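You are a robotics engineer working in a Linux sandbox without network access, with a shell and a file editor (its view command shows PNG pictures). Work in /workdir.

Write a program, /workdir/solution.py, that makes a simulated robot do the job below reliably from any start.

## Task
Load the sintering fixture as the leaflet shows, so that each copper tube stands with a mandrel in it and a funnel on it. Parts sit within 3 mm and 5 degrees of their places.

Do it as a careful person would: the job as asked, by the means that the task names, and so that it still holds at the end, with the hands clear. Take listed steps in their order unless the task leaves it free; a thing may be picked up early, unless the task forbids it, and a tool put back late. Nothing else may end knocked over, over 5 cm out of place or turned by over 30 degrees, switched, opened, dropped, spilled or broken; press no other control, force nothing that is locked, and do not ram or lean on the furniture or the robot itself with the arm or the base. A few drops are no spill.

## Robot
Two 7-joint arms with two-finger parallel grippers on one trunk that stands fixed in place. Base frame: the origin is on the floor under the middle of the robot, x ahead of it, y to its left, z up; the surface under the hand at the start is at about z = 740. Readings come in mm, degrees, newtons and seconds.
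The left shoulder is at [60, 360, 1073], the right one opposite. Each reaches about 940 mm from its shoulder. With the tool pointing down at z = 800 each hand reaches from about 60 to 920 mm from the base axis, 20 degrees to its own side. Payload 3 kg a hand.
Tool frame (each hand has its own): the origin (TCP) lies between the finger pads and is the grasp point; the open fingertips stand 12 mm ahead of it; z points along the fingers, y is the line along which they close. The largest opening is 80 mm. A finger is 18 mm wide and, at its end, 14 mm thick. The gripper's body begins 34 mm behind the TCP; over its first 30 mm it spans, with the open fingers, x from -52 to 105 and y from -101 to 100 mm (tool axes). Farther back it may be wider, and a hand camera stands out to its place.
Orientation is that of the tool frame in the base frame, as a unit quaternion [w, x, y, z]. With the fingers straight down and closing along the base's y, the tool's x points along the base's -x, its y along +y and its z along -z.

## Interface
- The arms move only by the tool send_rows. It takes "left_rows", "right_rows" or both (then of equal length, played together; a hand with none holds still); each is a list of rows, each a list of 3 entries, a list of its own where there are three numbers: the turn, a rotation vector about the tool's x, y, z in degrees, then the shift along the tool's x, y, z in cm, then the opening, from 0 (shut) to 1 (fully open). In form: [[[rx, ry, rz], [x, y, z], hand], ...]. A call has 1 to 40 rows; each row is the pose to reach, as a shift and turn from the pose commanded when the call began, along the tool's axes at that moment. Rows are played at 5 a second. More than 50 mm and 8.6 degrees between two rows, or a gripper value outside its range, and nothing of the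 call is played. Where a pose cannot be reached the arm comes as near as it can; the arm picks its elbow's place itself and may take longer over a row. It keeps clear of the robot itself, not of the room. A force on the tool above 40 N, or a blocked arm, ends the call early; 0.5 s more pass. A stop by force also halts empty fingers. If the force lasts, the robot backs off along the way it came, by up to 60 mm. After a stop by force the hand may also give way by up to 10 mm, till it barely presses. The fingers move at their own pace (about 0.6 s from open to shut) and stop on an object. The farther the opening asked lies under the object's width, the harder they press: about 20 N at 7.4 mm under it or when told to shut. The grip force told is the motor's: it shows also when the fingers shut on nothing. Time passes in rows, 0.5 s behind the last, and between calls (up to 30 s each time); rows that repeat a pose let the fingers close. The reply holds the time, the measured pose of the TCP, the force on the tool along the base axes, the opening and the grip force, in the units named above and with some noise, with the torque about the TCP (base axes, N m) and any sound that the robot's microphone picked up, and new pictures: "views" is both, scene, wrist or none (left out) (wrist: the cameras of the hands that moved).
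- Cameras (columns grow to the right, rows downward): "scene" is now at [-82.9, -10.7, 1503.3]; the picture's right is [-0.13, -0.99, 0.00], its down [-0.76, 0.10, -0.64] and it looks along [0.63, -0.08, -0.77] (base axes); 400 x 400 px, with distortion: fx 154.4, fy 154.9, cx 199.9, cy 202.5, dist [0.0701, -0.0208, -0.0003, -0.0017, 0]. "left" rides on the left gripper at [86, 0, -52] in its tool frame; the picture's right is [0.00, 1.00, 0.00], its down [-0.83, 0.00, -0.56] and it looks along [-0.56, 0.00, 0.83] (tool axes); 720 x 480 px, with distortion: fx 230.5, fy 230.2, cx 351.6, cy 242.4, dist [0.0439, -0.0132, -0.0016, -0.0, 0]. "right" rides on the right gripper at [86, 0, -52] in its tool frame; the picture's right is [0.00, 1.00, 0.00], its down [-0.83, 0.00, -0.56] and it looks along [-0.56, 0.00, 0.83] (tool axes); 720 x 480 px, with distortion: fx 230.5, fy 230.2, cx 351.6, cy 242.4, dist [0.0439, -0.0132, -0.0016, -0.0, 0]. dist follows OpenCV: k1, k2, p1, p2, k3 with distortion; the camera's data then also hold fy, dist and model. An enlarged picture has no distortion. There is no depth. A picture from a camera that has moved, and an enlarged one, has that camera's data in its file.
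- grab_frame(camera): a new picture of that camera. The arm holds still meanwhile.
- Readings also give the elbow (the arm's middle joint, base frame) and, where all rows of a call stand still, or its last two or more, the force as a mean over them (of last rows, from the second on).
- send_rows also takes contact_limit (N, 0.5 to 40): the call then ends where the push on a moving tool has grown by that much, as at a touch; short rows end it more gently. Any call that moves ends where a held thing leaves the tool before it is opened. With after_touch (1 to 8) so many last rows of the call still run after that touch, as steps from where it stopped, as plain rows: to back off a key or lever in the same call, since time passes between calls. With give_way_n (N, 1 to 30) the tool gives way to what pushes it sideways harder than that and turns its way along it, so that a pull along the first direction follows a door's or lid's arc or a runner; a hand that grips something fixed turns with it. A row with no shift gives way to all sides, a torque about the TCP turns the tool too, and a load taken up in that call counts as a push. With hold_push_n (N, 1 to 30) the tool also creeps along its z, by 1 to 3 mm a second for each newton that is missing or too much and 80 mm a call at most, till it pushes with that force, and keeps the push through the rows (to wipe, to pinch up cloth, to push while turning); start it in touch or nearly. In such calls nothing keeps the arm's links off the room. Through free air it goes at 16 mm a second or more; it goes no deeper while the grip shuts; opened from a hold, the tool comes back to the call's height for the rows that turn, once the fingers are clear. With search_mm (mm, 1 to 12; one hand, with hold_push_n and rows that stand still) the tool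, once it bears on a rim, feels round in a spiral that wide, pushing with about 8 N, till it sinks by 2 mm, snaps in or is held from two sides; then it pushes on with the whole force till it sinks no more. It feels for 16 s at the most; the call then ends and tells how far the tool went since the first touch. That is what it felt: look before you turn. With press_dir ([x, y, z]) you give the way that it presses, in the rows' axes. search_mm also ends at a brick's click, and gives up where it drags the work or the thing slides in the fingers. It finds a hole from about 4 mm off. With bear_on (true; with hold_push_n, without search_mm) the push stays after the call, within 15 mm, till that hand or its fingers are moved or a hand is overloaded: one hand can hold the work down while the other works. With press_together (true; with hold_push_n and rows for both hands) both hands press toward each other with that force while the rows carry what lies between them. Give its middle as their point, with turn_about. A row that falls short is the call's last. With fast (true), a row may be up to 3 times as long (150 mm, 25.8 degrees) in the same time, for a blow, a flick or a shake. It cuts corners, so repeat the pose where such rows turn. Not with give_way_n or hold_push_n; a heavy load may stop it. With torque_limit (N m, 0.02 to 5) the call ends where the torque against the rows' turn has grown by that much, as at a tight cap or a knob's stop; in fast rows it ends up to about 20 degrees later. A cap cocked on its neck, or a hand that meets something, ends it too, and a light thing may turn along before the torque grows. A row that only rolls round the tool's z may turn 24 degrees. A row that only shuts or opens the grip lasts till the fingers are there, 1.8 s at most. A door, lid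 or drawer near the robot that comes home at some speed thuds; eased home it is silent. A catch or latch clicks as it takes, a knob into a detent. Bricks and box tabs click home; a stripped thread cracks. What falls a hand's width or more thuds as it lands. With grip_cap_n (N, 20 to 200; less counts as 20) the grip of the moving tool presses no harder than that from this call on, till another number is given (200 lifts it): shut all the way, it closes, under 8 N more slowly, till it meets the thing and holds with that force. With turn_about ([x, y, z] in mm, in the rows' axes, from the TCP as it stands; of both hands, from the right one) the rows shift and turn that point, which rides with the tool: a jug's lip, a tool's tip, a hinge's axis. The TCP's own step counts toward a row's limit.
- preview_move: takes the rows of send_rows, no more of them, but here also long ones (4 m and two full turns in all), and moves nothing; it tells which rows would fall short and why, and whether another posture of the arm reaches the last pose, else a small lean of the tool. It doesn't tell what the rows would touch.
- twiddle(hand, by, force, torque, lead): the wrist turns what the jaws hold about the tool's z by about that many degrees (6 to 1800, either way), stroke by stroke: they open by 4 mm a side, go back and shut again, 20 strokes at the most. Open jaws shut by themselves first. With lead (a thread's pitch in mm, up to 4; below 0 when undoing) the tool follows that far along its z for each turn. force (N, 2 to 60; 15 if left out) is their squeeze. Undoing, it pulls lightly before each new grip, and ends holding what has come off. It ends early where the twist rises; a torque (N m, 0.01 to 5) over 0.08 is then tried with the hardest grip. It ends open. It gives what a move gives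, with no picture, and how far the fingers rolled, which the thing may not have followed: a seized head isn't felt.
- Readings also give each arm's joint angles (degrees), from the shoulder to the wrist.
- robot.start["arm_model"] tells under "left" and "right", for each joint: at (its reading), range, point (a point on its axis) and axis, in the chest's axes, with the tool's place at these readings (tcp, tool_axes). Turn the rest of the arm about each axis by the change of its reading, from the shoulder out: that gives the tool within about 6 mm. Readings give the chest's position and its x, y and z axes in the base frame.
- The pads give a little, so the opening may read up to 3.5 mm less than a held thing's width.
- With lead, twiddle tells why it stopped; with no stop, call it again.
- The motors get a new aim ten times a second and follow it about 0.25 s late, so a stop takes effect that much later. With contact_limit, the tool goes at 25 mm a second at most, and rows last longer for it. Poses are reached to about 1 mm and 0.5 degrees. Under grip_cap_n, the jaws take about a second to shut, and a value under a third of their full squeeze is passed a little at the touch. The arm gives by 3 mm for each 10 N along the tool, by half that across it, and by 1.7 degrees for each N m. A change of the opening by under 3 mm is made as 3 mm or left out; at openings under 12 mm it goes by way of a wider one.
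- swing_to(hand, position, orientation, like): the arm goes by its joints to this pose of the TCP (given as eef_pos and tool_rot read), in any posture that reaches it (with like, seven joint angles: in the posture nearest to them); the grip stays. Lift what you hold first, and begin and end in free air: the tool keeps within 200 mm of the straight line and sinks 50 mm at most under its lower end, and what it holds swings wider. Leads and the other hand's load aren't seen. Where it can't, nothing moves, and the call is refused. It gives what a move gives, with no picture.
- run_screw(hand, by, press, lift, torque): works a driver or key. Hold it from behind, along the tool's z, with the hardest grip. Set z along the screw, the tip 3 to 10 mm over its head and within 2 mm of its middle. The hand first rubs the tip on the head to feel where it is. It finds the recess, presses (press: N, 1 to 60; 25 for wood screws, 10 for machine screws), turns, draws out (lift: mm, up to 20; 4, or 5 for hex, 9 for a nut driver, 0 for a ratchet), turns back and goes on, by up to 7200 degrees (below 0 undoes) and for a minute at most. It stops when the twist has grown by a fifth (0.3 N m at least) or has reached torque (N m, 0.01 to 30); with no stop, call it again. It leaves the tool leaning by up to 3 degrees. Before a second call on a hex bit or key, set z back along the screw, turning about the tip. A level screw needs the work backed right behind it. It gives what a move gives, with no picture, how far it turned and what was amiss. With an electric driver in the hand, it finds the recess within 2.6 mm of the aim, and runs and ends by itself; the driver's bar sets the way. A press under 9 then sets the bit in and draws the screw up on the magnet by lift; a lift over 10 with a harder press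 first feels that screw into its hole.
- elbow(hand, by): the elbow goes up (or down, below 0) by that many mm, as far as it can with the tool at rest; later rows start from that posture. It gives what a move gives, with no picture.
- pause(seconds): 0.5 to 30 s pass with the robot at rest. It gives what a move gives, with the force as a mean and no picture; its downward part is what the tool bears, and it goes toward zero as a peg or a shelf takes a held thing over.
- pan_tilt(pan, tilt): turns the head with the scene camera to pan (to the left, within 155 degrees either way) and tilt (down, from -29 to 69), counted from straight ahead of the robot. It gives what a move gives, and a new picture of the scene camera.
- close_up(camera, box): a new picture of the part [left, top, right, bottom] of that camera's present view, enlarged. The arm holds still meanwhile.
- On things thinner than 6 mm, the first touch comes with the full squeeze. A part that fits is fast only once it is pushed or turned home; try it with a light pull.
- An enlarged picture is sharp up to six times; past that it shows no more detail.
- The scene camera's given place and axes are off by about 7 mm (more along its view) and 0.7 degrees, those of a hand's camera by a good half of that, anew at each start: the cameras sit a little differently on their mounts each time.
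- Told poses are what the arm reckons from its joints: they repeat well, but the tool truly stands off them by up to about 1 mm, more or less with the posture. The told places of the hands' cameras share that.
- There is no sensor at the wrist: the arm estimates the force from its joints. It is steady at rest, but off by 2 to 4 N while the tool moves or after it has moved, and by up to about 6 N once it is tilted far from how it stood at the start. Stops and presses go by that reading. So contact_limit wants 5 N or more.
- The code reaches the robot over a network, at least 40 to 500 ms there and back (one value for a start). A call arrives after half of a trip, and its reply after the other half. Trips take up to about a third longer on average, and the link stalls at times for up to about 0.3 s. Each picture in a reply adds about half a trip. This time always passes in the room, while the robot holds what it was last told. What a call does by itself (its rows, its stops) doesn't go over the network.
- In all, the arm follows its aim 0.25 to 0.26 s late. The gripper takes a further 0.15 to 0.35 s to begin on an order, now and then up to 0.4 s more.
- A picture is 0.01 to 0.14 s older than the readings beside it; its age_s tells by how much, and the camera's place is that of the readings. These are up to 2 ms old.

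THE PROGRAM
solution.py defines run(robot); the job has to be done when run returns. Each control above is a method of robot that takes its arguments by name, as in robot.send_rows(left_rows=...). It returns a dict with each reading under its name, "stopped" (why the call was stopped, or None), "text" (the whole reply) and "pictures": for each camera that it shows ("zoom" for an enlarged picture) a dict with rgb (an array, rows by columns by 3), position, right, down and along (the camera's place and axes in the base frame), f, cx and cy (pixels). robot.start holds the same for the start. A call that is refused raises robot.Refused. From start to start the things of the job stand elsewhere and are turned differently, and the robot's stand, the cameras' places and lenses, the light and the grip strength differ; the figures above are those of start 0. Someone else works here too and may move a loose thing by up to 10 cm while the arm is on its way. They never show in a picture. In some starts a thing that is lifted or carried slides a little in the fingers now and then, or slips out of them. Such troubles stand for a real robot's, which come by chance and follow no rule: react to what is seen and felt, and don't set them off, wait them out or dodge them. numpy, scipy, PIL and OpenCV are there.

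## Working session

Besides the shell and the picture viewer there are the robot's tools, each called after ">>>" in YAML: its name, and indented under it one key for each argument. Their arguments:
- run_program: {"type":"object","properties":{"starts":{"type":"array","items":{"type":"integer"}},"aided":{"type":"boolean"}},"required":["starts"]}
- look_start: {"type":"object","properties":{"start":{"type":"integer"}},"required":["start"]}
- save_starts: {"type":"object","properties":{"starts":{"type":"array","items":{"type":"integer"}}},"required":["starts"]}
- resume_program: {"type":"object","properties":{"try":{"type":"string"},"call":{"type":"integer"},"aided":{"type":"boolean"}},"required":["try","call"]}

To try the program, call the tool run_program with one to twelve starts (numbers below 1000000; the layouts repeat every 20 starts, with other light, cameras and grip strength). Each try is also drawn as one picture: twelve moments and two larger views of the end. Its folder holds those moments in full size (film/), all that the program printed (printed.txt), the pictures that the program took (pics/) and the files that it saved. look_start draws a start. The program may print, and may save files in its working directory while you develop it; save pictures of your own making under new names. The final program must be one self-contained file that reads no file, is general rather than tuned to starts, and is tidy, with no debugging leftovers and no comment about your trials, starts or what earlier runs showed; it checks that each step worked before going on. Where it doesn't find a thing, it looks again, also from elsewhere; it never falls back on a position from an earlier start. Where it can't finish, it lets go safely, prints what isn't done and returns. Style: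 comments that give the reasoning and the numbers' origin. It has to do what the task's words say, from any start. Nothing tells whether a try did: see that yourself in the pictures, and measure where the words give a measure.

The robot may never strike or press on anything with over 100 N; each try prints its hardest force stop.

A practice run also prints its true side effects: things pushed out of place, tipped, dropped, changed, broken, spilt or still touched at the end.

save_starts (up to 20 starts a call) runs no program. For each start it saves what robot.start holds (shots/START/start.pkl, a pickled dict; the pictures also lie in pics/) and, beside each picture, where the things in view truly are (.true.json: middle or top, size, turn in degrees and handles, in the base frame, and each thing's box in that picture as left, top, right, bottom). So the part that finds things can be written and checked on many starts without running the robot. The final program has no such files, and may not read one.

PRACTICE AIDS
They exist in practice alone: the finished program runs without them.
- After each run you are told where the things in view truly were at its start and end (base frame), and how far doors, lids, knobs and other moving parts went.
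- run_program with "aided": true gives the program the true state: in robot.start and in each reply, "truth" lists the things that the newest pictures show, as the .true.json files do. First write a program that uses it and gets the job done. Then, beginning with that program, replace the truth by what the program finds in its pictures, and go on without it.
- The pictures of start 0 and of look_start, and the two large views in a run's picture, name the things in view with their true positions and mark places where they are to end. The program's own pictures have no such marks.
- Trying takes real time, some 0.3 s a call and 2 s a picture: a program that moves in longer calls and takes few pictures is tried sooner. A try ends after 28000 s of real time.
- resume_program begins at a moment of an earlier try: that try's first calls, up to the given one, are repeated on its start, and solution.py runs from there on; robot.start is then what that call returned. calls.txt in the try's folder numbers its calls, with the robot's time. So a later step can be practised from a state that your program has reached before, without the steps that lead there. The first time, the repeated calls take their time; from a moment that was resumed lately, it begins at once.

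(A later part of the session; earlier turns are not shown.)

```bash
cd /workdir && cat src/a_geometry.py src/b_vision.py
```

```text
"""Load the sintering fixture as its leaflet shows.

Order of the leaflet: two ceramic posts into the base's outer holes, the guide bar
onto the posts, three tubes through the bar, a mandrel into each tube, a funnel onto
each tube.

Everything is found by laying the outline of a known shape on the edges in the hand
cameras' pictures. The clamped base is the target that calibrates those cameras. Each
part is measured where it stands, again in the fingers, and once more in its seat.

Lengths are mm, angles degrees, forces N. A shape's frame has its origin in the middle
of its underside, z up and x along its length.
"""
import contextlib
import copy
import itertools

import cv2
import numpy as np
from scipy.optimize import least_squares
from scipy.spatial.transform import Rotation

TABLE = 740.0
UP = np.array([0.0, 0.0, 1.0])


# ------------------------------------------------------------------ geometry

def turn(vector):
    return Rotation.from_rotvec(vector, degrees=True).as_matrix()


def turn_of(matrix):
    return Rotation.from_matrix(matrix).as_rotvec(degrees=True)


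def unit(v):
    return v / np.maximum(np.linalg.norm(v, axis=-1, keepdims=True), 1e-9)


def length(v):
    return float(np.linalg.norm(v))


def wrap(angle, period=360.0):
    return (angle + period / 2) % period - period / 2


def bearing(v):
    return float(np.degrees(np.arctan2(v[1], v[0])))


def grid(*axes):
    return np.stack(np.meshgrid(*axes, indexing="ij"), -1).reshape(-1, len(axes))


def spaced(low, high, step):
    return np.linspace(low, high, int(np.ceil(abs(high - low) / step)) + 1)


def circle(count):
    angles = np.linspace(0, 2 * np.pi, count, endpoint=False)
    return np.c_[np.cos(angles), np.sin(angles), 0 * angles]


class Pose:
    """A frame: origin p, and axes as the columns of R."""

    def __init__(self, p=(0, 0, 0), R=np.eye(3)):
        self.p, self.R = np.array(p, float), np.array(R, float)

    def __matmul__(self, other):
        return Pose(self.out(other.p), self.R @ other.R)

    def out(self, points):
        return np.asarray(points, float) @ self.R.T + self.p

    def into(self, points):
        return (np.asarray(points, float) - self.p) @ self.R

    def inverse(self):
        return Pose(-self.p @ self.R, self.R.T)

    def moved(self, shift):
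        return Pose(self.p + shift, self.R)

    def nudged(self, by, about):
        """Shifted by by[:3] and turned by by[3:], both in the frame `about`."""
        return about @ Pose(by[:3], turn(by[3:])) @ about.inverse() @ self

    @property
    def yaw(self):
        return bearing(self.R[:, 0])

    @property
    def tilt(self):
        return float(np.degrees(np.arccos(np.clip(self.R[2, 2], -1, 1))))


def upright(p, yaw=0.0):
    return Pose(p, turn([0, 0, yaw]))


def pierced(box, eye, points):
    """Which points have the box (low corner, high corner) between them and the eye."""
    rays = points - eye
    cuts = (box[:, None] - eye) / np.where(abs(rays) < 1e-9, 1e-9, rays)
    enter, leave = cuts.min(0).max(1), cuts.max(0).min(1)
    return (enter < leave) & (enter < 1) & (leave > 0)


# ------------------------------------------------------------------ shapes
# In a shape's own frame, outline(eye) gives the edges seen from `eye` as points, their
# tangents and their weights, and hides(eye, points) tells which points it covers.
# `skin` is a cloud of surface points for clearance checks.

class Block:
    """A box with a row of chamfered holes, given as (x, radius)."""

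    CHAMFER = 1.7

    def __init__(self, size, holes=()):
        self.size, self.holes = np.array(size, float), holes
        a, b, self.height = self.size / [2, 2, 1]
        self.box = np.array([(-a, -b, 0), (a, b, self.height)])
        cloud = grid(spaced(-a, a, 7), spaced(-b, b, 7), spaced(0, self.height, 8))
        self.skin = cloud[(abs(cloud[:, 0]) == a) | (abs(cloud[:, 1]) == b) | (cloud[:, 2] == self.height)]

    def outline(self, eye):
        half, points, tangents = self.size / 2, [], []
        for across, sign in itertools.product((0, 1), (-1, 1)):
            along = np.eye(3)[1 - across]
            run = spaced(2 - half[1 - across], half[1 - across] - 2, 3 if across else 2)
            foot = run[:, None] * along + sign * half[across] * np.eye(3)[across]
            # A side that is seen clearly adds its lower edge, thinly: shadow blurs it.
            edges = [foot + self.height * UP]
            if sign * eye[across] - half[across] > 0.15 * eye[2]:
                edges.append(foot[::3])
            points += edges
            tangents += [np.tile(along, (len(edge), 1)) for edge in edges]
        # Either rim of a chamfer can be the bolder one, by the light, so both are drawn.
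        for x, radius in self.holes:
            out = circle(16)
            foot = radius * out + [x, 0, self.height - self.CHAMFER]
            facing = ((eye - foot) * (UP - out)).sum(1) > 0
            points += [foot + self.CHAMFER * (out + UP), foot[facing]]
            tangents += [np.cross(UP, out), np.cross(UP, out[facing])]
        points = np.vstack(points)
        return points, np.vstack(tangents), np.ones(len(points))

    def hides(self, eye, points):
        return pierced(self.box + [[0.6], [-0.6]], eye, points)


class Turned:
    """A solid of revolution; the profile (z, radius) runs up its outside."""

    def __init__(self, profile, mouth=None):
        self.outside = np.array(profile, float)
        self.height, self.radius = self.outside[-1, 0], self.outside[:, 1].max()
        top = [(self.height, 0)] if mouth is None else [(self.height, mouth), (self.height - 1, mouth)]
        self.profile = np.vstack([(0, 0), self.outside, top])
        self.skin = np.vstack([self.radius_at(z) * circle(int(self.radius) + 5) + z * UP
                               for z in spaced(0, self.height, 5)])

    def radius_at(self, z):
        return np.interp(z, *self.outside.T, left=0, right=0)

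    def contains(self, points):
        return np.hypot(points[..., 0], points[..., 1]) < self.radius_at(points[..., 2]) - 0.25

    def outline(self, eye):
        """Only its ends and steps tell how far the part is along its axis, so the edges
        near them weigh five times as much as the middle of a long flank."""
        far, towards = max(np.hypot(eye[0], eye[1]), 1e-6), np.arctan2(eye[1], eye[0])
        steps = np.diff(self.profile, axis=0)
        normals = unit(np.c_[-steps[:, 1], steps[:, 0]])
        rows = []
        # Flanks: the two lines on each cone along which the sight grazes it.
        for (z0, r0), (dz, dr) in zip(self.profile, steps):
            cosine = (r0 + dr / dz * (eye[2] - z0)) / far if dz > 2 else 1
            if abs(cosine) < 1:
                up = spaced(0.7, dz - 0.7, 2)[:, None]
                weights = 0.4 + 1.6 * np.exp(-(np.minimum(up, dz - up) / 10) ** 2)
                for angle in towards + np.arccos(cosine) * np.array([-1, 1]):
                    out = np.array([np.cos(angle), np.sin(angle), 0])
                    run = dr / dz * out + UP
                    rows.append(np.hstack([r0 * out + z0 * UP + up * run, 0 * up + unit(run), weights]))
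        # Rims: where a face in sight meets one out of sight, or makes a sharp corner.
        # A rim seen edge-on would count twice on one line, so its weight is halved; from
        # over 200 mm away it is only a few pixels across, and counts ever less.
        for k in range(1, len(steps)):
            z, r = self.profile[k]
            out = circle(int(24 + 2 * r))
            facing = [n[0] * (eye[2] - z) + n[1] * (out @ eye - r) > 0 for n in normals[k - 1:k + 1]]
            sharp = normals[k - 1] @ normals[k] < 0.6
            keep = (facing[0] != facing[1]) | (sharp & facing[0] & facing[1])
            weight = min(2, 0.8 + r / 4) * (min(1, 0.5 + abs(eye[2] - z) / far) if keep.all() else 1)
            weight *= min(1, 200 / length(eye - z * UP)) ** 2
            rows.append(np.c_[r * out + z * UP, np.cross(UP, out), np.full(len(out), weight)][keep])
        rows = np.vstack(rows)
        sight = rows[:, None, :3] + unit(eye - rows[:, :3])[:, None] * np.arange(1.5, 70, 1.5)[:, None]
        rows = rows[~self.contains(sight).any(1)]
        return rows[:, :3], rows[:, 3:6], rows[:, 6]

    def hides(self, eye, points):
        """Each line of sight is tried where it passes nearest to the axis."""
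        rays = unit(eye - points) + 1e-9
        nearest = -(points * rays)[:, :2].sum(1) / (rays[:, :2] ** 2).sum(1)
        ends = np.sort(([0.1, self.height - 0.1] - points[:, 2:]) / rays[:, 2:], axis=1)
        along = np.maximum(np.clip(nearest, *ends.T)[:, None] + [-8, -3, 0, 3, 8], 0)
        return self.contains(points[:, None] + rays[:, None] * along[..., None]).any(1)

    def lying(self, point, pointing):
        """Its pose at rest on its side, the middle over the point and the top pointing
        that way. It tilts to where its middle comes lowest."""
        z, r = self.outside.T
        tilts = np.radians(np.arange(-12, 12.5, 0.5))
        heights = (np.outer(np.cos(tilts), r) - np.outer(np.sin(tilts), z - self.height / 2)).max(1)
        R = turn([0, 0, pointing]) @ turn([0, 90 - np.degrees(tilts[heights.argmin()]), 0])
        return Pose(point + heights.min() * UP - R[:, 2] * self.height / 2, R)


class Group:
    """Shapes that stand together, each as (shape, pose)."""

    def __init__(self, members):
        self.members = members

    def outline(self, eye):
        rows = []
        for k, (shape, pose) in enumerate(self.members):
            points, tangents, weights = shape.outline(pose.into(eye))
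            row = np.c_[pose.out(points), tangents @ pose.R.T, weights]
            rows.append(row[~Group(self.members[:k] + self.members[k + 1:]).hides(eye, row[:, :3])])
        rows = np.vstack(rows)
        return rows[:, :3], rows[:, 3:6], rows[:, 6]

    def hides(self, eye, points):
        hidden = np.zeros(len(points), bool)
        for shape, pose in self.members:
            hidden |= shape.hides(pose.into(eye), pose.into(points))
        return hidden


class Leaflet:
    """An A3 sheet that stands on its long edge and leans back along y by 28 degrees."""

    WIDTH, SLOPE = 420, 298
    PLANE = Pose(R=turn([90 - 28, 0, 0]))

    def __init__(self):
        # The skin is a little larger and 3 mm nearer, for the error in finding it.
        self.skin = self.points(grid(spaced(-220, 220, 10), spaced(0, self.SLOPE + 10, 10))) - [0, 3, 0]

    def points(self, uv):
        return uv @ self.PLANE.R[:, :2].T

    def outline(self, eye):
        sides = grid([-self.WIDTH / 2, self.WIDTH / 2], spaced(5, self.SLOPE - 5, 5))
        top = grid(spaced(5 - self.WIDTH / 2, self.WIDTH / 2 - 5, 5), [self.SLOPE])
        tangents = np.vstack([0 * sides + [0, 1], 0 * top + [1, 0]])
        return self.points(np.vstack([sides, top])), self.points(tangents), np.ones(len(tangents))

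    def hides(self, eye, points):
        box = np.array([(-self.WIDTH / 2, 0, -2), (self.WIDTH / 2, self.SLOPE, -1)])
        return pierced(box, self.PLANE.into(eye), self.PLANE.into(points))


def middle(shape, pose):
    return pose.out(shape.height / 2 * UP)


def course(shape, pose):
    """Which way a thing points on the table; None for a round one that stands."""
    if isinstance(shape, Turned):
        return bearing(pose.R[:, 2]) if 20 < pose.tilt < 160 else None
    return pose.yaw


# Sizes of the kit, measured from enlarged side and top views of each piece.
POST_X, TUBE_X = (-95.0, 95.0), (-48.0, 0.0, 48.0)
BASE = Block((236, 70, 28), [(x, 5.15) for x in POST_X] + [(x, 6.2) for x in TUBE_X])
BAR = Block((220, 36, 12), [(x, 4.6) for x in POST_X] + [(x, 6.7) for x in TUBE_X])
CLAMP = Block((26, 22, 40))
SHORT_STAND, LONG_STAND = Block((88, 56, 30)), Block((132, 56, 30))
POST = Turned([(0, 4), (1, 5), (18, 5), (18, 9), (63, 9), (63, 4), (77, 4), (81, 2)])
TUBE = Turned([(0, 4.2), (8, 6), (110, 6)], mouth=4.8)
MANDREL = Turned([(0, 1.9), (4, 3.5), (131, 3.5), (135, 1.9)])
FUNNEL = Turned([(0, 12), (34, 12), (40.5, 17), (50, 17)], mouth=14.5)
LEAFLET = Leaflet()
ALONE = Group([])

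# ------------------------------------------------------------------ pictures

# The hand camera in the tool frame, as the robot's description gives it; its axes are
# the picture's right, its down and the line of sight.
MOUNT = Pose((86, 0, -52), Rotation.from_matrix(
    [[0, -0.8268, -0.5625], [1, 0, 0], [0, -0.5625, 0.8268]]).as_matrix())


def finger_boxes(gap):
    """Both fingers as boxes (low corner, high corner) in the tool frame: the 18 x 14 mm
    ends, and the shanks, which step outward in two stages."""
    boxes = []
    for inner, outer, wide, back, front in ((0, 14, 9, -11, 12), (3, 20, 10, -21, -11), (7, 27, 11, -36, -21)):
        boxes.append(((-wide, gap / 2 + inner, back), (wide, gap / 2 + outer, front)))
        boxes.append(((-wide, -gap / 2 - outer, back), (wide, -gap / 2 - inner, front)))
    return np.array(boxes, float)


def told_camera(picture):
    axes = np.column_stack([picture[k] for k in ("right", "down", "along")])
    return Pose(picture["position"], Rotation.from_matrix(axes).as_matrix())


def pixels(lens, local):
    """Pixels of points given in the camera's frame (OpenCV's lens model)."""
    depth = np.maximum(local[..., 2], 1e-3)
    x, y = local[..., 0] / depth, local[..., 1] / depth
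    if "dist" in lens:
        k1, k2, p1, p2, _ = lens["dist"]
        r2 = np.minimum(x * x + y * y, 3.5)  # the polynomial folds back outside the picture
        gain = 1 + k1 * r2 + k2 * r2 * r2
        x, y = (x * gain + 2 * p1 * x * y + p2 * (r2 + 2 * x * x),
                y * gain + 2 * p2 * x * y + p1 * (r2 + 2 * y * y))
    return np.stack([lens["f"] * x + lens["cx"], lens.get("fy", lens["f"]) * y + lens["cy"]], -1)


def tones(rgb):
    """Brightness, blue against red and green against both, on a log scale, so that
    light and colour cast only shift them. The +12 keeps the grain in the darks down."""
    r, g, b = np.moveaxis(np.log(np.asarray(rgb, np.float32) + 12), -1, 0)
    return np.stack([(r + g + b) / 3, b - r, g - (r + b) / 2], -1)


def slopes(image, blur):
    smooth = cv2.GaussianBlur(image, (0, 0), blur)
    return [cv2.Sobel(smooth, cv2.CV_32F, dx, 1 - dx, ksize=3) / 8 for dx in (1, 0)]


def edge_field(du, dv, floor):
    """Edge direction as (cos, sin) of twice its normal's angle, times a strength that
    saturates at 1 above `floor`. Clutter averages to nothing against an outline, and a
    faint true edge counts almost as much as a bold false one."""
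    uu, vv, uv = (du * du).sum(-1), (dv * dv).sum(-1), (du * dv).sum(-1)
    return np.stack([uu - vv, 2 * uv], -1) / (uu + vv + floor ** 2)[..., None]


def sample(image, uv):
    """The image's values between its pixels."""
    uv = np.clip(uv, 0, np.array(image.shape[1::-1]) - 1.001)
    u, v = np.moveaxis(uv.astype(int), -1, 0)
    a, b = (uv % 1)[..., :1], (uv % 1)[..., 1:]
    return ((1 - b) * ((1 - a) * image[v, u] + a * image[v, u + 1])
            + b * ((1 - a) * image[v + 1, u] + a * image[v + 1, u + 1]))


class View:
    """One picture of a hand's camera, with where the tool stood for it."""

    FAINT = 0.008  # slope of a tone, per pixel, at which an edge stands out from the grain

    def __init__(self, picture, arm):
        self.lens, self.arm, self.gap = picture, arm, arm.gap
        self.told = told_camera(picture) @ MOUNT.inverse()
        toned = tones(picture["rgb"])
        du, dv = slopes(toned, 1.0)
        self.tones, self.du, self.dv, self.field = (
            image.astype(np.float16) for image in (toned, du, dv, edge_field(du, dv, self.FAINT)))

    def as_from(self, told):
        """This view as if the tool had stood there."""
        view = copy.copy(self)
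        view.told = told
        return view

    @property
    def tool(self):
        return self.told.moved(self.arm.bias)

    @property
    def camera(self):
        return self.tool @ self.arm.mount

    def project(self, points):
        return pixels(self.lens, self.camera.into(points))

    def scale(self, point):
        """Pixels per mm at a point."""
        return self.lens["f"] / max(self.camera.into(point)[2], 30.0)

    def sees(self, points):
        """Which points are in the picture and not behind the gripper."""
        local = self.camera.into(points)
        uv = pixels(self.lens, local)
        rows, columns = self.tones.shape[:2]
        seen = ((local[:, 2] > 20) & (uv > 3).all(1) & (uv < [columns - 4, rows - 4]).all(1)
                & (local[:, 1] < 0.82 * local[:, 2]))  # the gripper's body fills the lower margin
        low = np.flatnonzero(seen & (local[:, 1] > 0.2 * local[:, 2]))  # the fingers' part of the picture
        for box in finger_boxes(self.gap + 1):
            seen[low] &= ~pierced(box, self.arm.mount.p, self.tool.into(points[low]))
        return seen

    def shows(self, colour, points, among):
        """How much of a colour class there is at each of the points that is in sight."""
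        points = points[self.sees(points) & ~among.hides(self.camera.p, points)]
        return colour(sample(self.tones, self.project(points)) - self.arm.table_tone)

    def room(self):
        """A mask of the pixels that show the room rather than the gripper."""
        rows, columns = self.tones.shape[:2]
        mask = np.zeros((rows, columns), np.float32)
        mask[4:min(rows - 4, int(self.lens["cy"] + 0.82 * self.lens["f"])), 4:-4] = 1
        for box in finger_boxes(self.gap):
            corners = grid(*(box + [[-2], [2]]).T)
            cv2.fillConvexPoly(mask, cv2.convexHull(self.project(self.tool.out(corners)).astype(np.int32)), 0)
        return mask

    def redraw(self, image, points):
        """The image's values at a sheet of points (rows by columns by 3); 0 outside it."""
        uv = np.clip(self.project(points), -9, 9999).astype(np.float32)
        return cv2.remap(image, uv, None, cv2.INTER_LINEAR)


# ------------------------------------------------------------------ fitting a shape

class Trace:
    """The part of a shape's outline that one view should show, among other things."""

    def __init__(self, view, shape, pose, among):
        points, tangents, weights = shape.outline(pose.into(view.camera.p))
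        world = pose.out(points)
        keep = view.sees(world) & ~among.hides(view.camera.p, world)
        self.whole = weights.sum()
        self.view, self.points, self.weights = view, points[keep], weights[keep]
        self.uv = view.project(world[keep])
        along = unit(view.project(pose.out(self.points + 0.1 * tangents[keep])) - self.uv)
        self.normals = np.c_[along[:, 1], -along[:, 0]]
        self.doubled = np.c_[self.normals[:, 0] ** 2 - self.normals[:, 1] ** 2, 2 * self.normals.prod(1)]

    def snap(self, window):
        """Finds the edge next to each point, at most `window` pixels off, to a fraction
        of a pixel. `agree` (0 to 1) tells how clear it is and how well it runs along."""
        offsets = np.arange(-window, window + 0.1, 0.5)
        line = self.uv[:, None] + offsets[:, None] * self.normals[:, None]
        n = self.normals[:, None]
        slope = np.linalg.norm(sample(self.view.du, line) * n[..., :1] + sample(self.view.dv, line) * n[..., 1:], axis=-1)
        left, middle, right = slope[:, :-2], slope[:, 1:-1], slope[:, 2:]
        peaks = (middle >= left) & (middle > right)
        merit = peaks * np.sqrt(middle) * np.exp(-(offsets[1:-1] / window) ** 2)
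        best = np.arange(len(slope)), merit.argmax(1)
        a, b, c = left[best], middle[best], right[best]
        self.offsets = offsets[1:-1][best[1]] + np.clip(0.25 * (a - c) / np.minimum(a - 2 * b + c, -1e-9), -0.3, 0.3)
        self.found = self.uv + self.offsets[:, None] * self.normals
        self.agree = peaks[best] * np.clip((sample(self.view.field, self.found) * self.doubled).sum(1), 0, 1)
        return self

    def misfit(self, pose):
        return ((self.view.project(pose.out(self.points)) - self.found) * self.normals).sum(1)


class Fit:
    """A fitted pose. `support` is the share of the visible outline that lies on edges."""

    def __init__(self, pose, traces, penalty=0.0):
        self.pose, self.traces = pose, traces
        weights = np.concatenate([t.weights for t in traces])
        hits = np.concatenate([t.agree * np.exp(-(t.offsets / 1.5) ** 2) for t in traces])
        self.seen = weights.sum() / max(sum(t.whole for t in traces), 1)
        self.support = float(hits @ weights / weights.sum()) if weights.sum() > 8 else 0.0
        self.merit = self.support - penalty


def search(views, shape, pose, about, spans, among, keep):
    """The best few nudges on a grid that reaches `spans` to either side."""
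    traces = [Trace(view, shape, pose, among) for view in views]
    traces = [t for t in traces if len(t.points)]
    if not traces or not any(spans):
        return [np.zeros(6)]
    # A grid step moves the outline by about `step` pixels; the edges are blurred to match.
    main = max(traces, key=lambda t: t.view.scale(pose.p))
    rates = np.array([np.percentile(np.linalg.norm(
        main.view.project(pose.nudged(e, about).out(main.points)) - main.uv, axis=1), 90) for e in np.eye(6)])
    step = 2.5
    while np.prod(2 * np.ceil(np.array(spans) * rates / step) + 1) > 15000:
        step *= 1.15
    counts = np.ceil(np.array(spans) * rates / step).astype(int)
    nudges = grid(*[np.linspace(-s, s, 2 * n + 1) for s, n in zip(spans, counts)])
    turns = turn(nudges[:, 3:])
    score = np.zeros(len(nudges))
    for t in traces:
        field = cv2.GaussianBlur(t.view.field.astype(np.float32), (0, 0), 0.5 * step)
        field[[0, -1]], field[:, [0, -1]] = 0, 0
        some = slice(None, None, len(t.points) // 150 + 1)
        frame = t.view.camera.inverse() @ about
        local = about.into(pose.out(t.points[some]))
        wanted = t.doubled[some] * t.weights[some, None] * some.step
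        for batch in np.array_split(np.arange(len(nudges)), len(nudges) // 1000 + 1):
            moved = frame.out(local @ turns[batch].transpose(0, 2, 1) + nudges[batch, None, :3])
            uv = np.clip(np.rint(pixels(t.view.lens, moved)), 0, np.array(field.shape[1::-1]) - 1).astype(int)
            score[batch] += np.einsum("npk,pk->n", field[uv[..., 1], uv[..., 0]], wanted)
    best = []
    while len(best) < keep and score.max() > -np.inf:
        best.append(nudges[score.argmax()])
        score[(abs(nudges - best[-1]) * rates < 2.5 * step).all(1)] = -np.inf
    return best


def fit(views, shape, pose, spans, spread, about=None, among=ALONE, keep=4):
    """Fits a shape near `pose`. Its six freedoms are shifts along and turns about the
    axes of `about`; `spans` is how far to search in each, and `spread` the standard
    deviation expected of each (0 holds it still)."""
    about = about or pose
    spread = np.array(spread, float)
    free = np.flatnonzero(spread)
    fits = []
    for nudge in search(views, shape, pose, about, spans, among, keep):
        nudge = nudge.copy()
        for window in (7, 5, 3, 3):
            now = pose.nudged(nudge, about)
            traces = [Trace(view, shape, now, among).snap(window) for view in views]
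            errors = np.concatenate([t.misfit(now) for t in traces])
            rates = np.array([np.concatenate([t.misfit(pose.nudged(nudge + 0.05 * e, about)) for t in traces])
                              for e in np.eye(6)[free]]).T
            rates = (rates - errors[:, None]) / 0.05
            # Neighbouring edge points err alike, so each is trusted to 1.5 pixels only.
            trust = np.concatenate([t.agree * t.weights for t in traces]) / 1.5 ** 2
            change = np.zeros(len(free))
            for _ in range(5):
                w = trust / (1 + ((errors + rates @ change) / (0.25 * window)) ** 2)
                change = -np.linalg.solve(rates.T * w @ rates + np.diag(spread[free] ** -2.0),
                                          rates.T @ (w * errors) + nudge[free] / spread[free] ** 2)
            nudge[free] += change
        now = pose.nudged(nudge, about)
        fits.append(Fit(now, [Trace(view, shape, now, among).snap(3) for view in views],
                        0.004 * np.sum((nudge[free] / spread[free]) ** 2)))
    return max(fits, key=lambda f: f.merit)


def fit_resting(views, shape, pose, along, across, swing, among=ALONE):
    """Fits a thing that rests on the table. A round part on its side may be propped up."""
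    pointing = course(shape, pose)
    if pointing is None:
        return fit(views, shape, pose, (along, across, 0, 0, 0, 0), (along, across, 0.3, 0, 0, 0), among=among)
    spans = along, across, 0, 0, 0, swing
    if isinstance(shape, Turned):
        return fit(views, shape, pose, spans, (along, across, 1, 0, 2, swing), upright(middle(shape, pose), pointing), among)
    return fit(views, shape, pose, spans, (along, across, 0.3, 0, 0, swing), among=among)


def fit_seated(views, shape, pose, among):
    """Fits a part that should stand in a hole, where it has a little play."""
    return fit(views, shape, pose, (0,) * 6, (0.7, 0.7, 0.7, 1, 1, 0), among=among)


def fit_held(own, side, shape, grip, swing, among):
    """A held part's pose in the tool, and the fit. The hand's own views were taken a little
    apart, so what lies behind the part can't pass for its ends in both. Even so they hardly
    tell a slide from a swing; the other hand's view from the side does. The part may have slid
    by as much as the pads are long, or swung on them; that has to fit clearly better."""
    tool = own[-1].tool
    views = [view.as_from(own[-1].told) for view in own] + [side]
    about = upright(tool.p, bearing(tool.R[:, 1]) - 90)
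    firm = fit(views, shape, tool @ grip, (0,) * 6, (0.7, 0.6, 0.7, 0.3, 0.6, 0.3), about, among)
    slid = fit(views, shape, tool @ grip, (2, 0, 26, 0, swing, 0), (1.5, 1, 14, 0.3, swing / 2, 0.3), about, among, 6)
    found = slid if slid.merit > firm.merit + 0.03 else firm
    log("  hand", "SLID" if found is slid else "", about.into(firm.pose.p) - about.into((tool @ grip).p), firm.support, about.into(slid.pose.p) - about.into((tool @ grip).p), slid.support, np.array([Fit(found.pose, [t]).support * 100 for t in found.traces]), tag=(own[-1], found), side=side)  #DEV
    return tool.inverse() @ found.pose, found


def calibrate(arm, views, base):
    """Corrects the camera's mount (told to some 4 mm and 0.4 degrees) from views of the
    clamped base under several turns of the tool; returns the base's pose."""
    traces = []
    for view in views:
        found = fit([view], BASE, base, (14, 14, 0, 0, 0, 2.5), (9, 9, 4, 0.7, 0.7, 2))
        if found.support > 0.5:
            traces += found.traces
    if len(traces) < 4:
        return None
    spread = np.array([4, 4, 4, 0.5, 0.5, 0.5, 20, 20, 1, 5])

    def apply(x):
        arm.mount = MOUNT.nudged(x[:6], MOUNT)
        return upright([*(base.p[:2] + x[6:8]), TABLE + x[8]], base.yaw + x[9])

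    def residuals(x):
        pose = apply(x)
        errors = np.concatenate([t.misfit(pose) * np.sqrt(t.agree) for t in traces])
        return np.r_[np.arcsinh(errors / 0.4) * 0.4, x / spread]

    x = least_squares(residuals, np.zeros(10)).x
    for _ in range(2):
        traces = [Trace(t.view, BASE, apply(x), ALONE).snap(3) for t in traces]
        x = least_squares(residuals, x).x
    return apply(x)
```

```bash
cd /workdir && cat src/c_survey.py src/d_arm.py
```

```text
# ------------------------------------------------------------------ finding things on the table

# Colour classes, from 0 to 1, of tones relative to the table's.

def ramp(value, low, high):
    return np.clip((value - low) / (high - low), 0, 1)


def black(tone):
    return ramp(tone[..., 0], -0.25, -0.6)


def steel(tone):
    return ramp(tone[..., 1], 0.02, 0.11) * ramp(tone[..., 1], 0.6, 0.4) * ramp(tone[..., 0], -0.8, -0.5)


def blue(tone):
    return ramp(tone[..., 1], 0.4, 0.7)


def copper(tone):
    return ramp(tone[..., 1], -0.25, -0.5)


def colourless(tone):
    return 1 - copper(tone) - blue(tone)


def table_tone(view):
    """The table fills most of the picture under the camera, so its tone is the median."""
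    points = grid(np.arange(480, 760, 8.0), view.camera.p[1] * 0.5 + np.arange(-240, 240, 8.0), [TABLE])
    return np.median(sample(view.tones, view.project(points[view.sees(points)])), axis=0)


class Plan:
    """The table as seen from straight above, redrawn from wide views at a chosen height.
    What lies at that height falls on the same cells in all views; the rest smears."""

    CELL = 2.0
    XS, YS = np.arange(230, 1050, CELL), np.arange(-620, 570, CELL)

    def __init__(self, views):
        self.views, self.shape = views, (len(self.XS), len(self.YS))

    def mean(self, z, feature):
        """A feature of the redrawn tones, averaged over the views; near ones count most."""
        points = grid(self.XS, self.YS, [z]).reshape(*self.shape, 3)
        total, weights = 0, 0.02
        for view in self.views:
            layer = view.redraw(np.dstack([view.tones - view.arm.table_tone, view.room()]).astype(np.float32), points)
            seen = cv2.erode(layer[..., 3], np.ones((5, 5)))
            weight = (seen * (400 / np.linalg.norm(points - view.camera.p, axis=-1)) ** 3)[..., None]
            total, weights = total + feature(layer[..., :3]) * weight, weights + weight
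        return (total / weights).astype(np.float32)

    def peaks(self, score, count, apart):
        """The highest cells, as (row, column), at least `apart` mm from each other."""
        score, cells = score.copy(), []
        for _ in range(count):
            cells.append(np.unravel_index(score.argmax(), score.shape))
            cv2.circle(score, (int(cells[-1][1]), int(cells[-1][0])), int(apart / self.CELL), -9, -1)
        return cells

    def place(self, cell):
        return np.array([self.XS[cell[0]], self.YS[cell[1]], TABLE])

    def rectangles(self, size, colour, count):
        """Likely poses of a box's top face: edges all round it, and the right colour inside
        it but not beside it."""
        maps = self.mean(TABLE + size[2], lambda image: np.dstack([edge_field(*slopes(image, 0.7), 0.02), colour(image)]))
        cosine, sine, tint = cv2.split(maps)
        a, b = size[0] / 2, size[1] / 2
        reach = int((np.hypot(a, b) + 14) / self.CELL)
        offsets = grid(*[np.arange(-reach, reach + 1) * self.CELL] * 2)
        best, yaws = np.full(self.shape, -9, np.float32), np.zeros(self.shape)

        def correlate(image, kernel):
            return cv2.filter2D(image, -1, kernel.reshape(2 * reach + 1, -1).astype(np.float32), borderType=cv2.BORDER_CONSTANT)

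        for yaw in np.arange(0, 180, 180 / round(a / 2)):
            u, v = abs(offsets @ turn([0, 0, yaw])[:2, :2]).T
            sides = np.exp(-((v - b) / 2.5) ** 2) * (u < a)
            ends = np.exp(-((u - a) / 2.5) ** 2) * (v < b)
            edges = 0.6 * sides / sides.sum() - 0.4 * ends / ends.sum()
            inside = (u < a - 2) & (v < b - 2)
            beside = (u < a + 12) & (v < b + 12) & ((u > a + 3) | (v > b + 3))
            score = (correlate(cosine, edges * np.cos(np.radians(2 * yaw)))
                     - correlate(sine, edges * np.sin(np.radians(2 * yaw)))
                     + 0.5 * correlate(tint, inside / inside.sum() - beside / beside.sum()))
            yaws[score > best] = yaw
            best = np.maximum(best, score)
        return [upright(self.place(cell), yaws[cell]) for cell in self.peaks(best, count, max(b, a / 4))]

    def blobs(self, heights, colour, count):
        """Places over which the colour shows at all of these heights."""
        score = np.mean([self.mean(TABLE + z, lambda image: colour(image)[..., None]) for z in heights], axis=0)
        score = cv2.GaussianBlur(score, (0, 0), 2.5)
        return [self.place(cell) for cell in self.peaks(score, count, 30) if score[cell] > 0.55]


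def best_views(views, pose, count=4):
    """The views that show a place largest."""
    around = pose.out(grid([-30, 30], [-20, 20], [20]))
    return sorted(views, key=lambda v: (-v.sees(around).sum(), -v.scale(pose.p)))[:count]


def find_leaflet(views, base):
    """The leaflet's print agrees between the views only when they are redrawn on its own
    plane, so leaning planes behind the base are tried in turn."""
    us, vs = np.arange(-480, 480, 5.0), np.arange(15, 285, 5.0)
    sheet = LEAFLET.points(grid(us, vs)).reshape(len(us), len(vs), 3)
    prints = []
    for view in views:
        fine, coarse = (cv2.GaussianBlur(view.tones[..., 0].astype(np.float32), (0, 0), blur) for blur in (1.5, 6))
        prints.append(np.tanh((fine - coarse) / 0.15) * view.room())
    guesses = []
    for yaw, behind in grid(np.arange(-122, -57, 4.0), np.arange(40, 330, 8.0)):
        plane = upright(base.p + [behind, 0, 0], yaw)
        layers = np.array([view.redraw(image, plane.out(sheet)) for view, image in zip(views, prints)])
        agreement = np.convolve((layers.sum(0) ** 2 - (layers ** 2).sum(0)).sum(1), np.ones(80), "same")
        guesses.append((agreement.max(), upright(plane.out([us[agreement.argmax()], 0, 0]), yaw)))
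    return fit_resting(views, LEAFLET, max(guesses, key=lambda g: g[0])[1], 150, 12, 3)

# ------------------------------------------------------------------ the arms

class GiveUp(Exception):
    """The job can't go on."""


class FellShort(GiveUp):
    """A joint has come to its end on the way to a pose."""


class Stance(Pose):
    """A tool pose with the fingers closing level. At yaw 0 and pitch 0 they point down
    and the camera is on the robot's side; pitch leans the gripper over to the camera's
    side. Yaw isn't wrapped, so that moves turn the wrist the way its range allows."""

    def __init__(self, p, yaw, pitch=0.0):
        super().__init__(p, turn([0, 0, yaw]) @ turn([0, 180 - pitch, 0]))
        self.heading, self.pitch = float(yaw), float(pitch)

    def at(self, p):
        return Stance(p, self.heading, self.pitch)

    def moved(self, shift):
        return self.at(self.p + shift)

    def level(self, z):
        return self.at([*self.p[:2], z])

    def towards(self, other, share):
        return Stance(self.p + share * (other.p - self.p), self.heading + share * (other.heading - self.heading),
                      self.pitch + share * (other.pitch - self.pitch))


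class Arm:
    """One arm with its gripper and camera. Its world is that of its camera's told places,
    which agree with each other best; the TCP's readings lie a mm or two off them."""

    def __init__(self, robot, name):
        self.robot, self.name = robot, name
        self.side = 1 if name == "left" else -1
        self.shoulder = np.array([60.0, 360.0 * self.side, 1073.0])
        self.mount, self.bias, self.table_tone = MOUNT, np.zeros(3), np.zeros(3)
        self.part = None  # what it holds
        self.failed = []  # stances in which a pick or a placing came to nothing
        self.lens = robot.start["pictures"][name]
        self.aim = told_camera(self.lens) @ MOUNT.inverse()  # the commanded pose
        self.offset = self.aim.p - robot.start[name + "_eef_pos"]
        self.note(robot.start)
        self.opening = min(self.gap, 80.0)
        # At rest it is clear of the other arm's work, with its camera on the fixture.
        self.rest = Stance([340, 500 * self.side, 1090], -55 * self.side, 30)
        self.ready = Stance([610, 320 * self.side, 1070], 0)
        yaw = self.unwrapped(bearing(self.aim.R[:, 1]) - 90, self.aim.p)
        self.stance = Stance(self.aim.p, yaw, np.degrees(np.arctan2(-self.aim.R[2, 0], -self.aim.R[2, 2])))

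    def note(self, reply):
        w, *xyz = reply[self.name + "_tool_rot"]
        self.tool = Pose(reply[self.name + "_eef_pos"] + self.offset, Rotation.from_quat([*xyz, w]).as_matrix())
        self.force = np.array(reply[self.name + "_wrist_force"])
        self.gap = float(reply[self.name + "_finger_gap"])
        self.wound = abs(reply[self.name + "_joint angles"][0]) > 90  # its shoulder has turned over

    def unwrapped(self, yaw, p):
        """The last joint's range (-209 to 119) is lopsided by 45 degrees about the
        direction in which the arm reaches."""
        middle = bearing(p - self.shoulder) - 45 * self.side
        return middle + wrap(yaw - middle)

    def posture(self, stance):
        """With the elbow up: how far the wrist is from the shoulder, and the angles of its
        three joints. By the arm model the upper arm is 327 mm long and the forearm 393, its
        roll axis dips 12 degrees, and the wrist lies 207 mm up the tool's axis and 88 aside."""
        fingers, forearm = stance.R[:, 2], unit(stance.p - self.shoulder)
        for _ in range(4):
            aside = unit(forearm - (forearm @ fingers) * fingers)
            reach = stance.p - 207 * fingers - 88 * aside - self.shoulder
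            span, hinge = length(reach), unit(np.cross(UP, reach))
            dip = np.degrees(np.arccos(min((span ** 2 + 393 ** 2 - 327 ** 2) / (2 * 393 * span), 1))) + 12
            forearm = turn(dip * hinge) @ unit(reach)
        bend = np.cross(forearm, fingers)
        roll = stance.heading - bearing(reach)
        roll += wrap(bearing(aside @ stance.R * [-1, -1, 0]) - roll)
        return span, bearing([bend @ hinge, fingers @ hinge]), bearing([forearm @ fingers, length(bend)]), roll

    def strain(self, stance):
        """Under 0 where the pose is comfortably in reach, over 1 where it isn't reached.
        A straight wrist is avoided: passing through it, the arm winds itself up."""
        span, twist, bend, roll = self.posture(stance)
        return max((span - 660) / 45, (260 - span) / 60, (abs(twist) - 70) / 40, (35 - bend) / 25,
                   (abs(roll + 45 * self.side) - 125) / 27)

    def play(self, poses, **options):
        rows = [[turn_of(self.aim.R.T @ pose.R).tolist(), (self.aim.into(pose.p) / 10).tolist(), self.opening / 80]
                for pose in poses]
        reply = self.robot.send_rows(**{self.name + "_rows": rows}, **options)
        self.note(reply)
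        if reply["stopped"] and "contact" not in str(options): log("STOP", self.name, self.tool.p, reply["stopped"][:150])  #DEV
        self.said = reply["text"]  #DEV
        return reply["stopped"]

    def go(self, *stances, pace=45.0, touch=None):
        """Moves through the stances on straight lines, `pace` mm a row, and tells whether
        it arrived. With `touch` it goes gently and stops at that force.

        Each call lands with a fresh error of about 0.4 mm and 0.2 degrees, so rows are
        reckoned from the commanded pose; chasing the reading would add two such errors."""
        path, last = [], self.stance.at(self.aim.p)
        askew = turn_of(last.R.T @ self.aim.R)
        for stance in stances:
            angle = np.hypot(stance.heading - last.heading, stance.pitch - last.pitch) + length(askew)
            count = int(np.ceil(max(length(stance.p - last.p) / pace, angle / 8.0, 1e-6)))
            for share in np.arange(1, count + 1) / count:
                step = last.towards(stance, share)
                path.append((step, step @ Pose(R=turn((1 - share) * askew))))
            last, askew = stance, np.zeros(3)
        path.append(path[-1])  # a row at rest, so that a picture taken next is sharp and true
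        for first in range(0, len(path), 40):
            part = path[first:first + 40]
            if self.play([pose for _, pose in part], **({"contact_limit": touch} if touch else {})):
                # The command is now the measured pose; after a touch it stays on the line.
                way = [(self.stance, self.aim)] + part
                self.stance, near = min(way, key=lambda w: length(w[1].p - self.tool.p) + length(turn_of(w[1].R.T @ self.tool.R)))
                along, shift = unit(part[-1][1].p - self.aim.p), self.tool.p - near.p
                self.aim = Pose(near.p + (along * (shift @ along) if touch else shift), self.tool.R)
                self.stance = self.stance.at(self.aim.p)
                return False
            self.stance, self.aim = part[-1]
        # The reckoned command is drawn to the readings: slowly within their scatter, at
        # once beyond it.
        error, twist = self.tool.p - self.aim.p, turn_of(self.aim.R.T @ self.tool.R)
        self.aim = Pose(self.aim.p + error * (0.2 + 0.8 * ramp(length(error), 1, 3)),
                        self.aim.R @ turn(twist * (0.15 + 0.85 * ramp(length(twist), 0.4, 1.2))))
        if length(error) > 4: log("DRIFT", self.name, error, twist)  #DEV
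        if length(error) > 12 or length(twist) > 5:
            raise FellShort("an arm can't reach a pose")
        return True

    def swing(self, stance):
        """Rises, and goes by its joints to a stance, in the posture that it had at the start.
        That undoes a wound-up joint, and passes the upright upper arm, where a straight
        move may turn the shoulder over."""
        self.play([self.aim.moved(rise * UP) for rise in spaced(0, max(self.ready.p[2] - self.aim.p[2], 1), 25)])
        x, y, z, w = Rotation.from_matrix(stance.R).as_quat()
        self.note(self.robot.swing_to(hand=self.name, position=(stance.p - self.offset).tolist(), orientation=[w, x, y, z],
                                      like=list(self.robot.start[self.name + "_joint angles"])))
        self.stance, self.aim = stance, self.tool
        log("  swing", self.name, self.tool.p - stance.p)  #DEV

    def grip(self, opening):
        self.opening = float(np.clip(opening, 0, 80))
        self.play([self.aim] * 2)
        return self.gap

    def holds(self):
        """The pads give, so the gap may read up to 3.5 mm under the part's width."""
        return self.part is not None and -3.6 < self.gap - self.part.kind.width < 2

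    def look(self, points=None, most=4.0):
        """A picture: the whole frame, or enlarged (`most` times at most) round the points."""
        if points is None:
            picture = self.robot.grab_frame(camera=self.name)["pictures"][self.name]
        else:
            frame = np.array(self.lens["rgb"].shape[1::-1], float)
            uv = np.clip(pixels(self.lens, (self.tool @ self.mount).into(points)), 0, frame)
            size = frame * min(1, max(1 / most, *(1.15 * np.ptp(uv, axis=0) / frame)))
            corner = np.clip((uv.min(0) + uv.max(0) - size) / 2, 0, frame - size)
            box = [int(v) for v in (*corner, *(corner + size))]
            picture = self.robot.close_up(camera=self.name, box=box)["pictures"]["zoom"]
        view = View(picture, self)
        self.shift_world(0.3 * (view.tool.p - self.tool.p))
        return view

    def shift_world(self, by):
        self.offset, self.aim, self.tool = self.offset + by, self.aim.moved(by), self.tool.moved(by)
```

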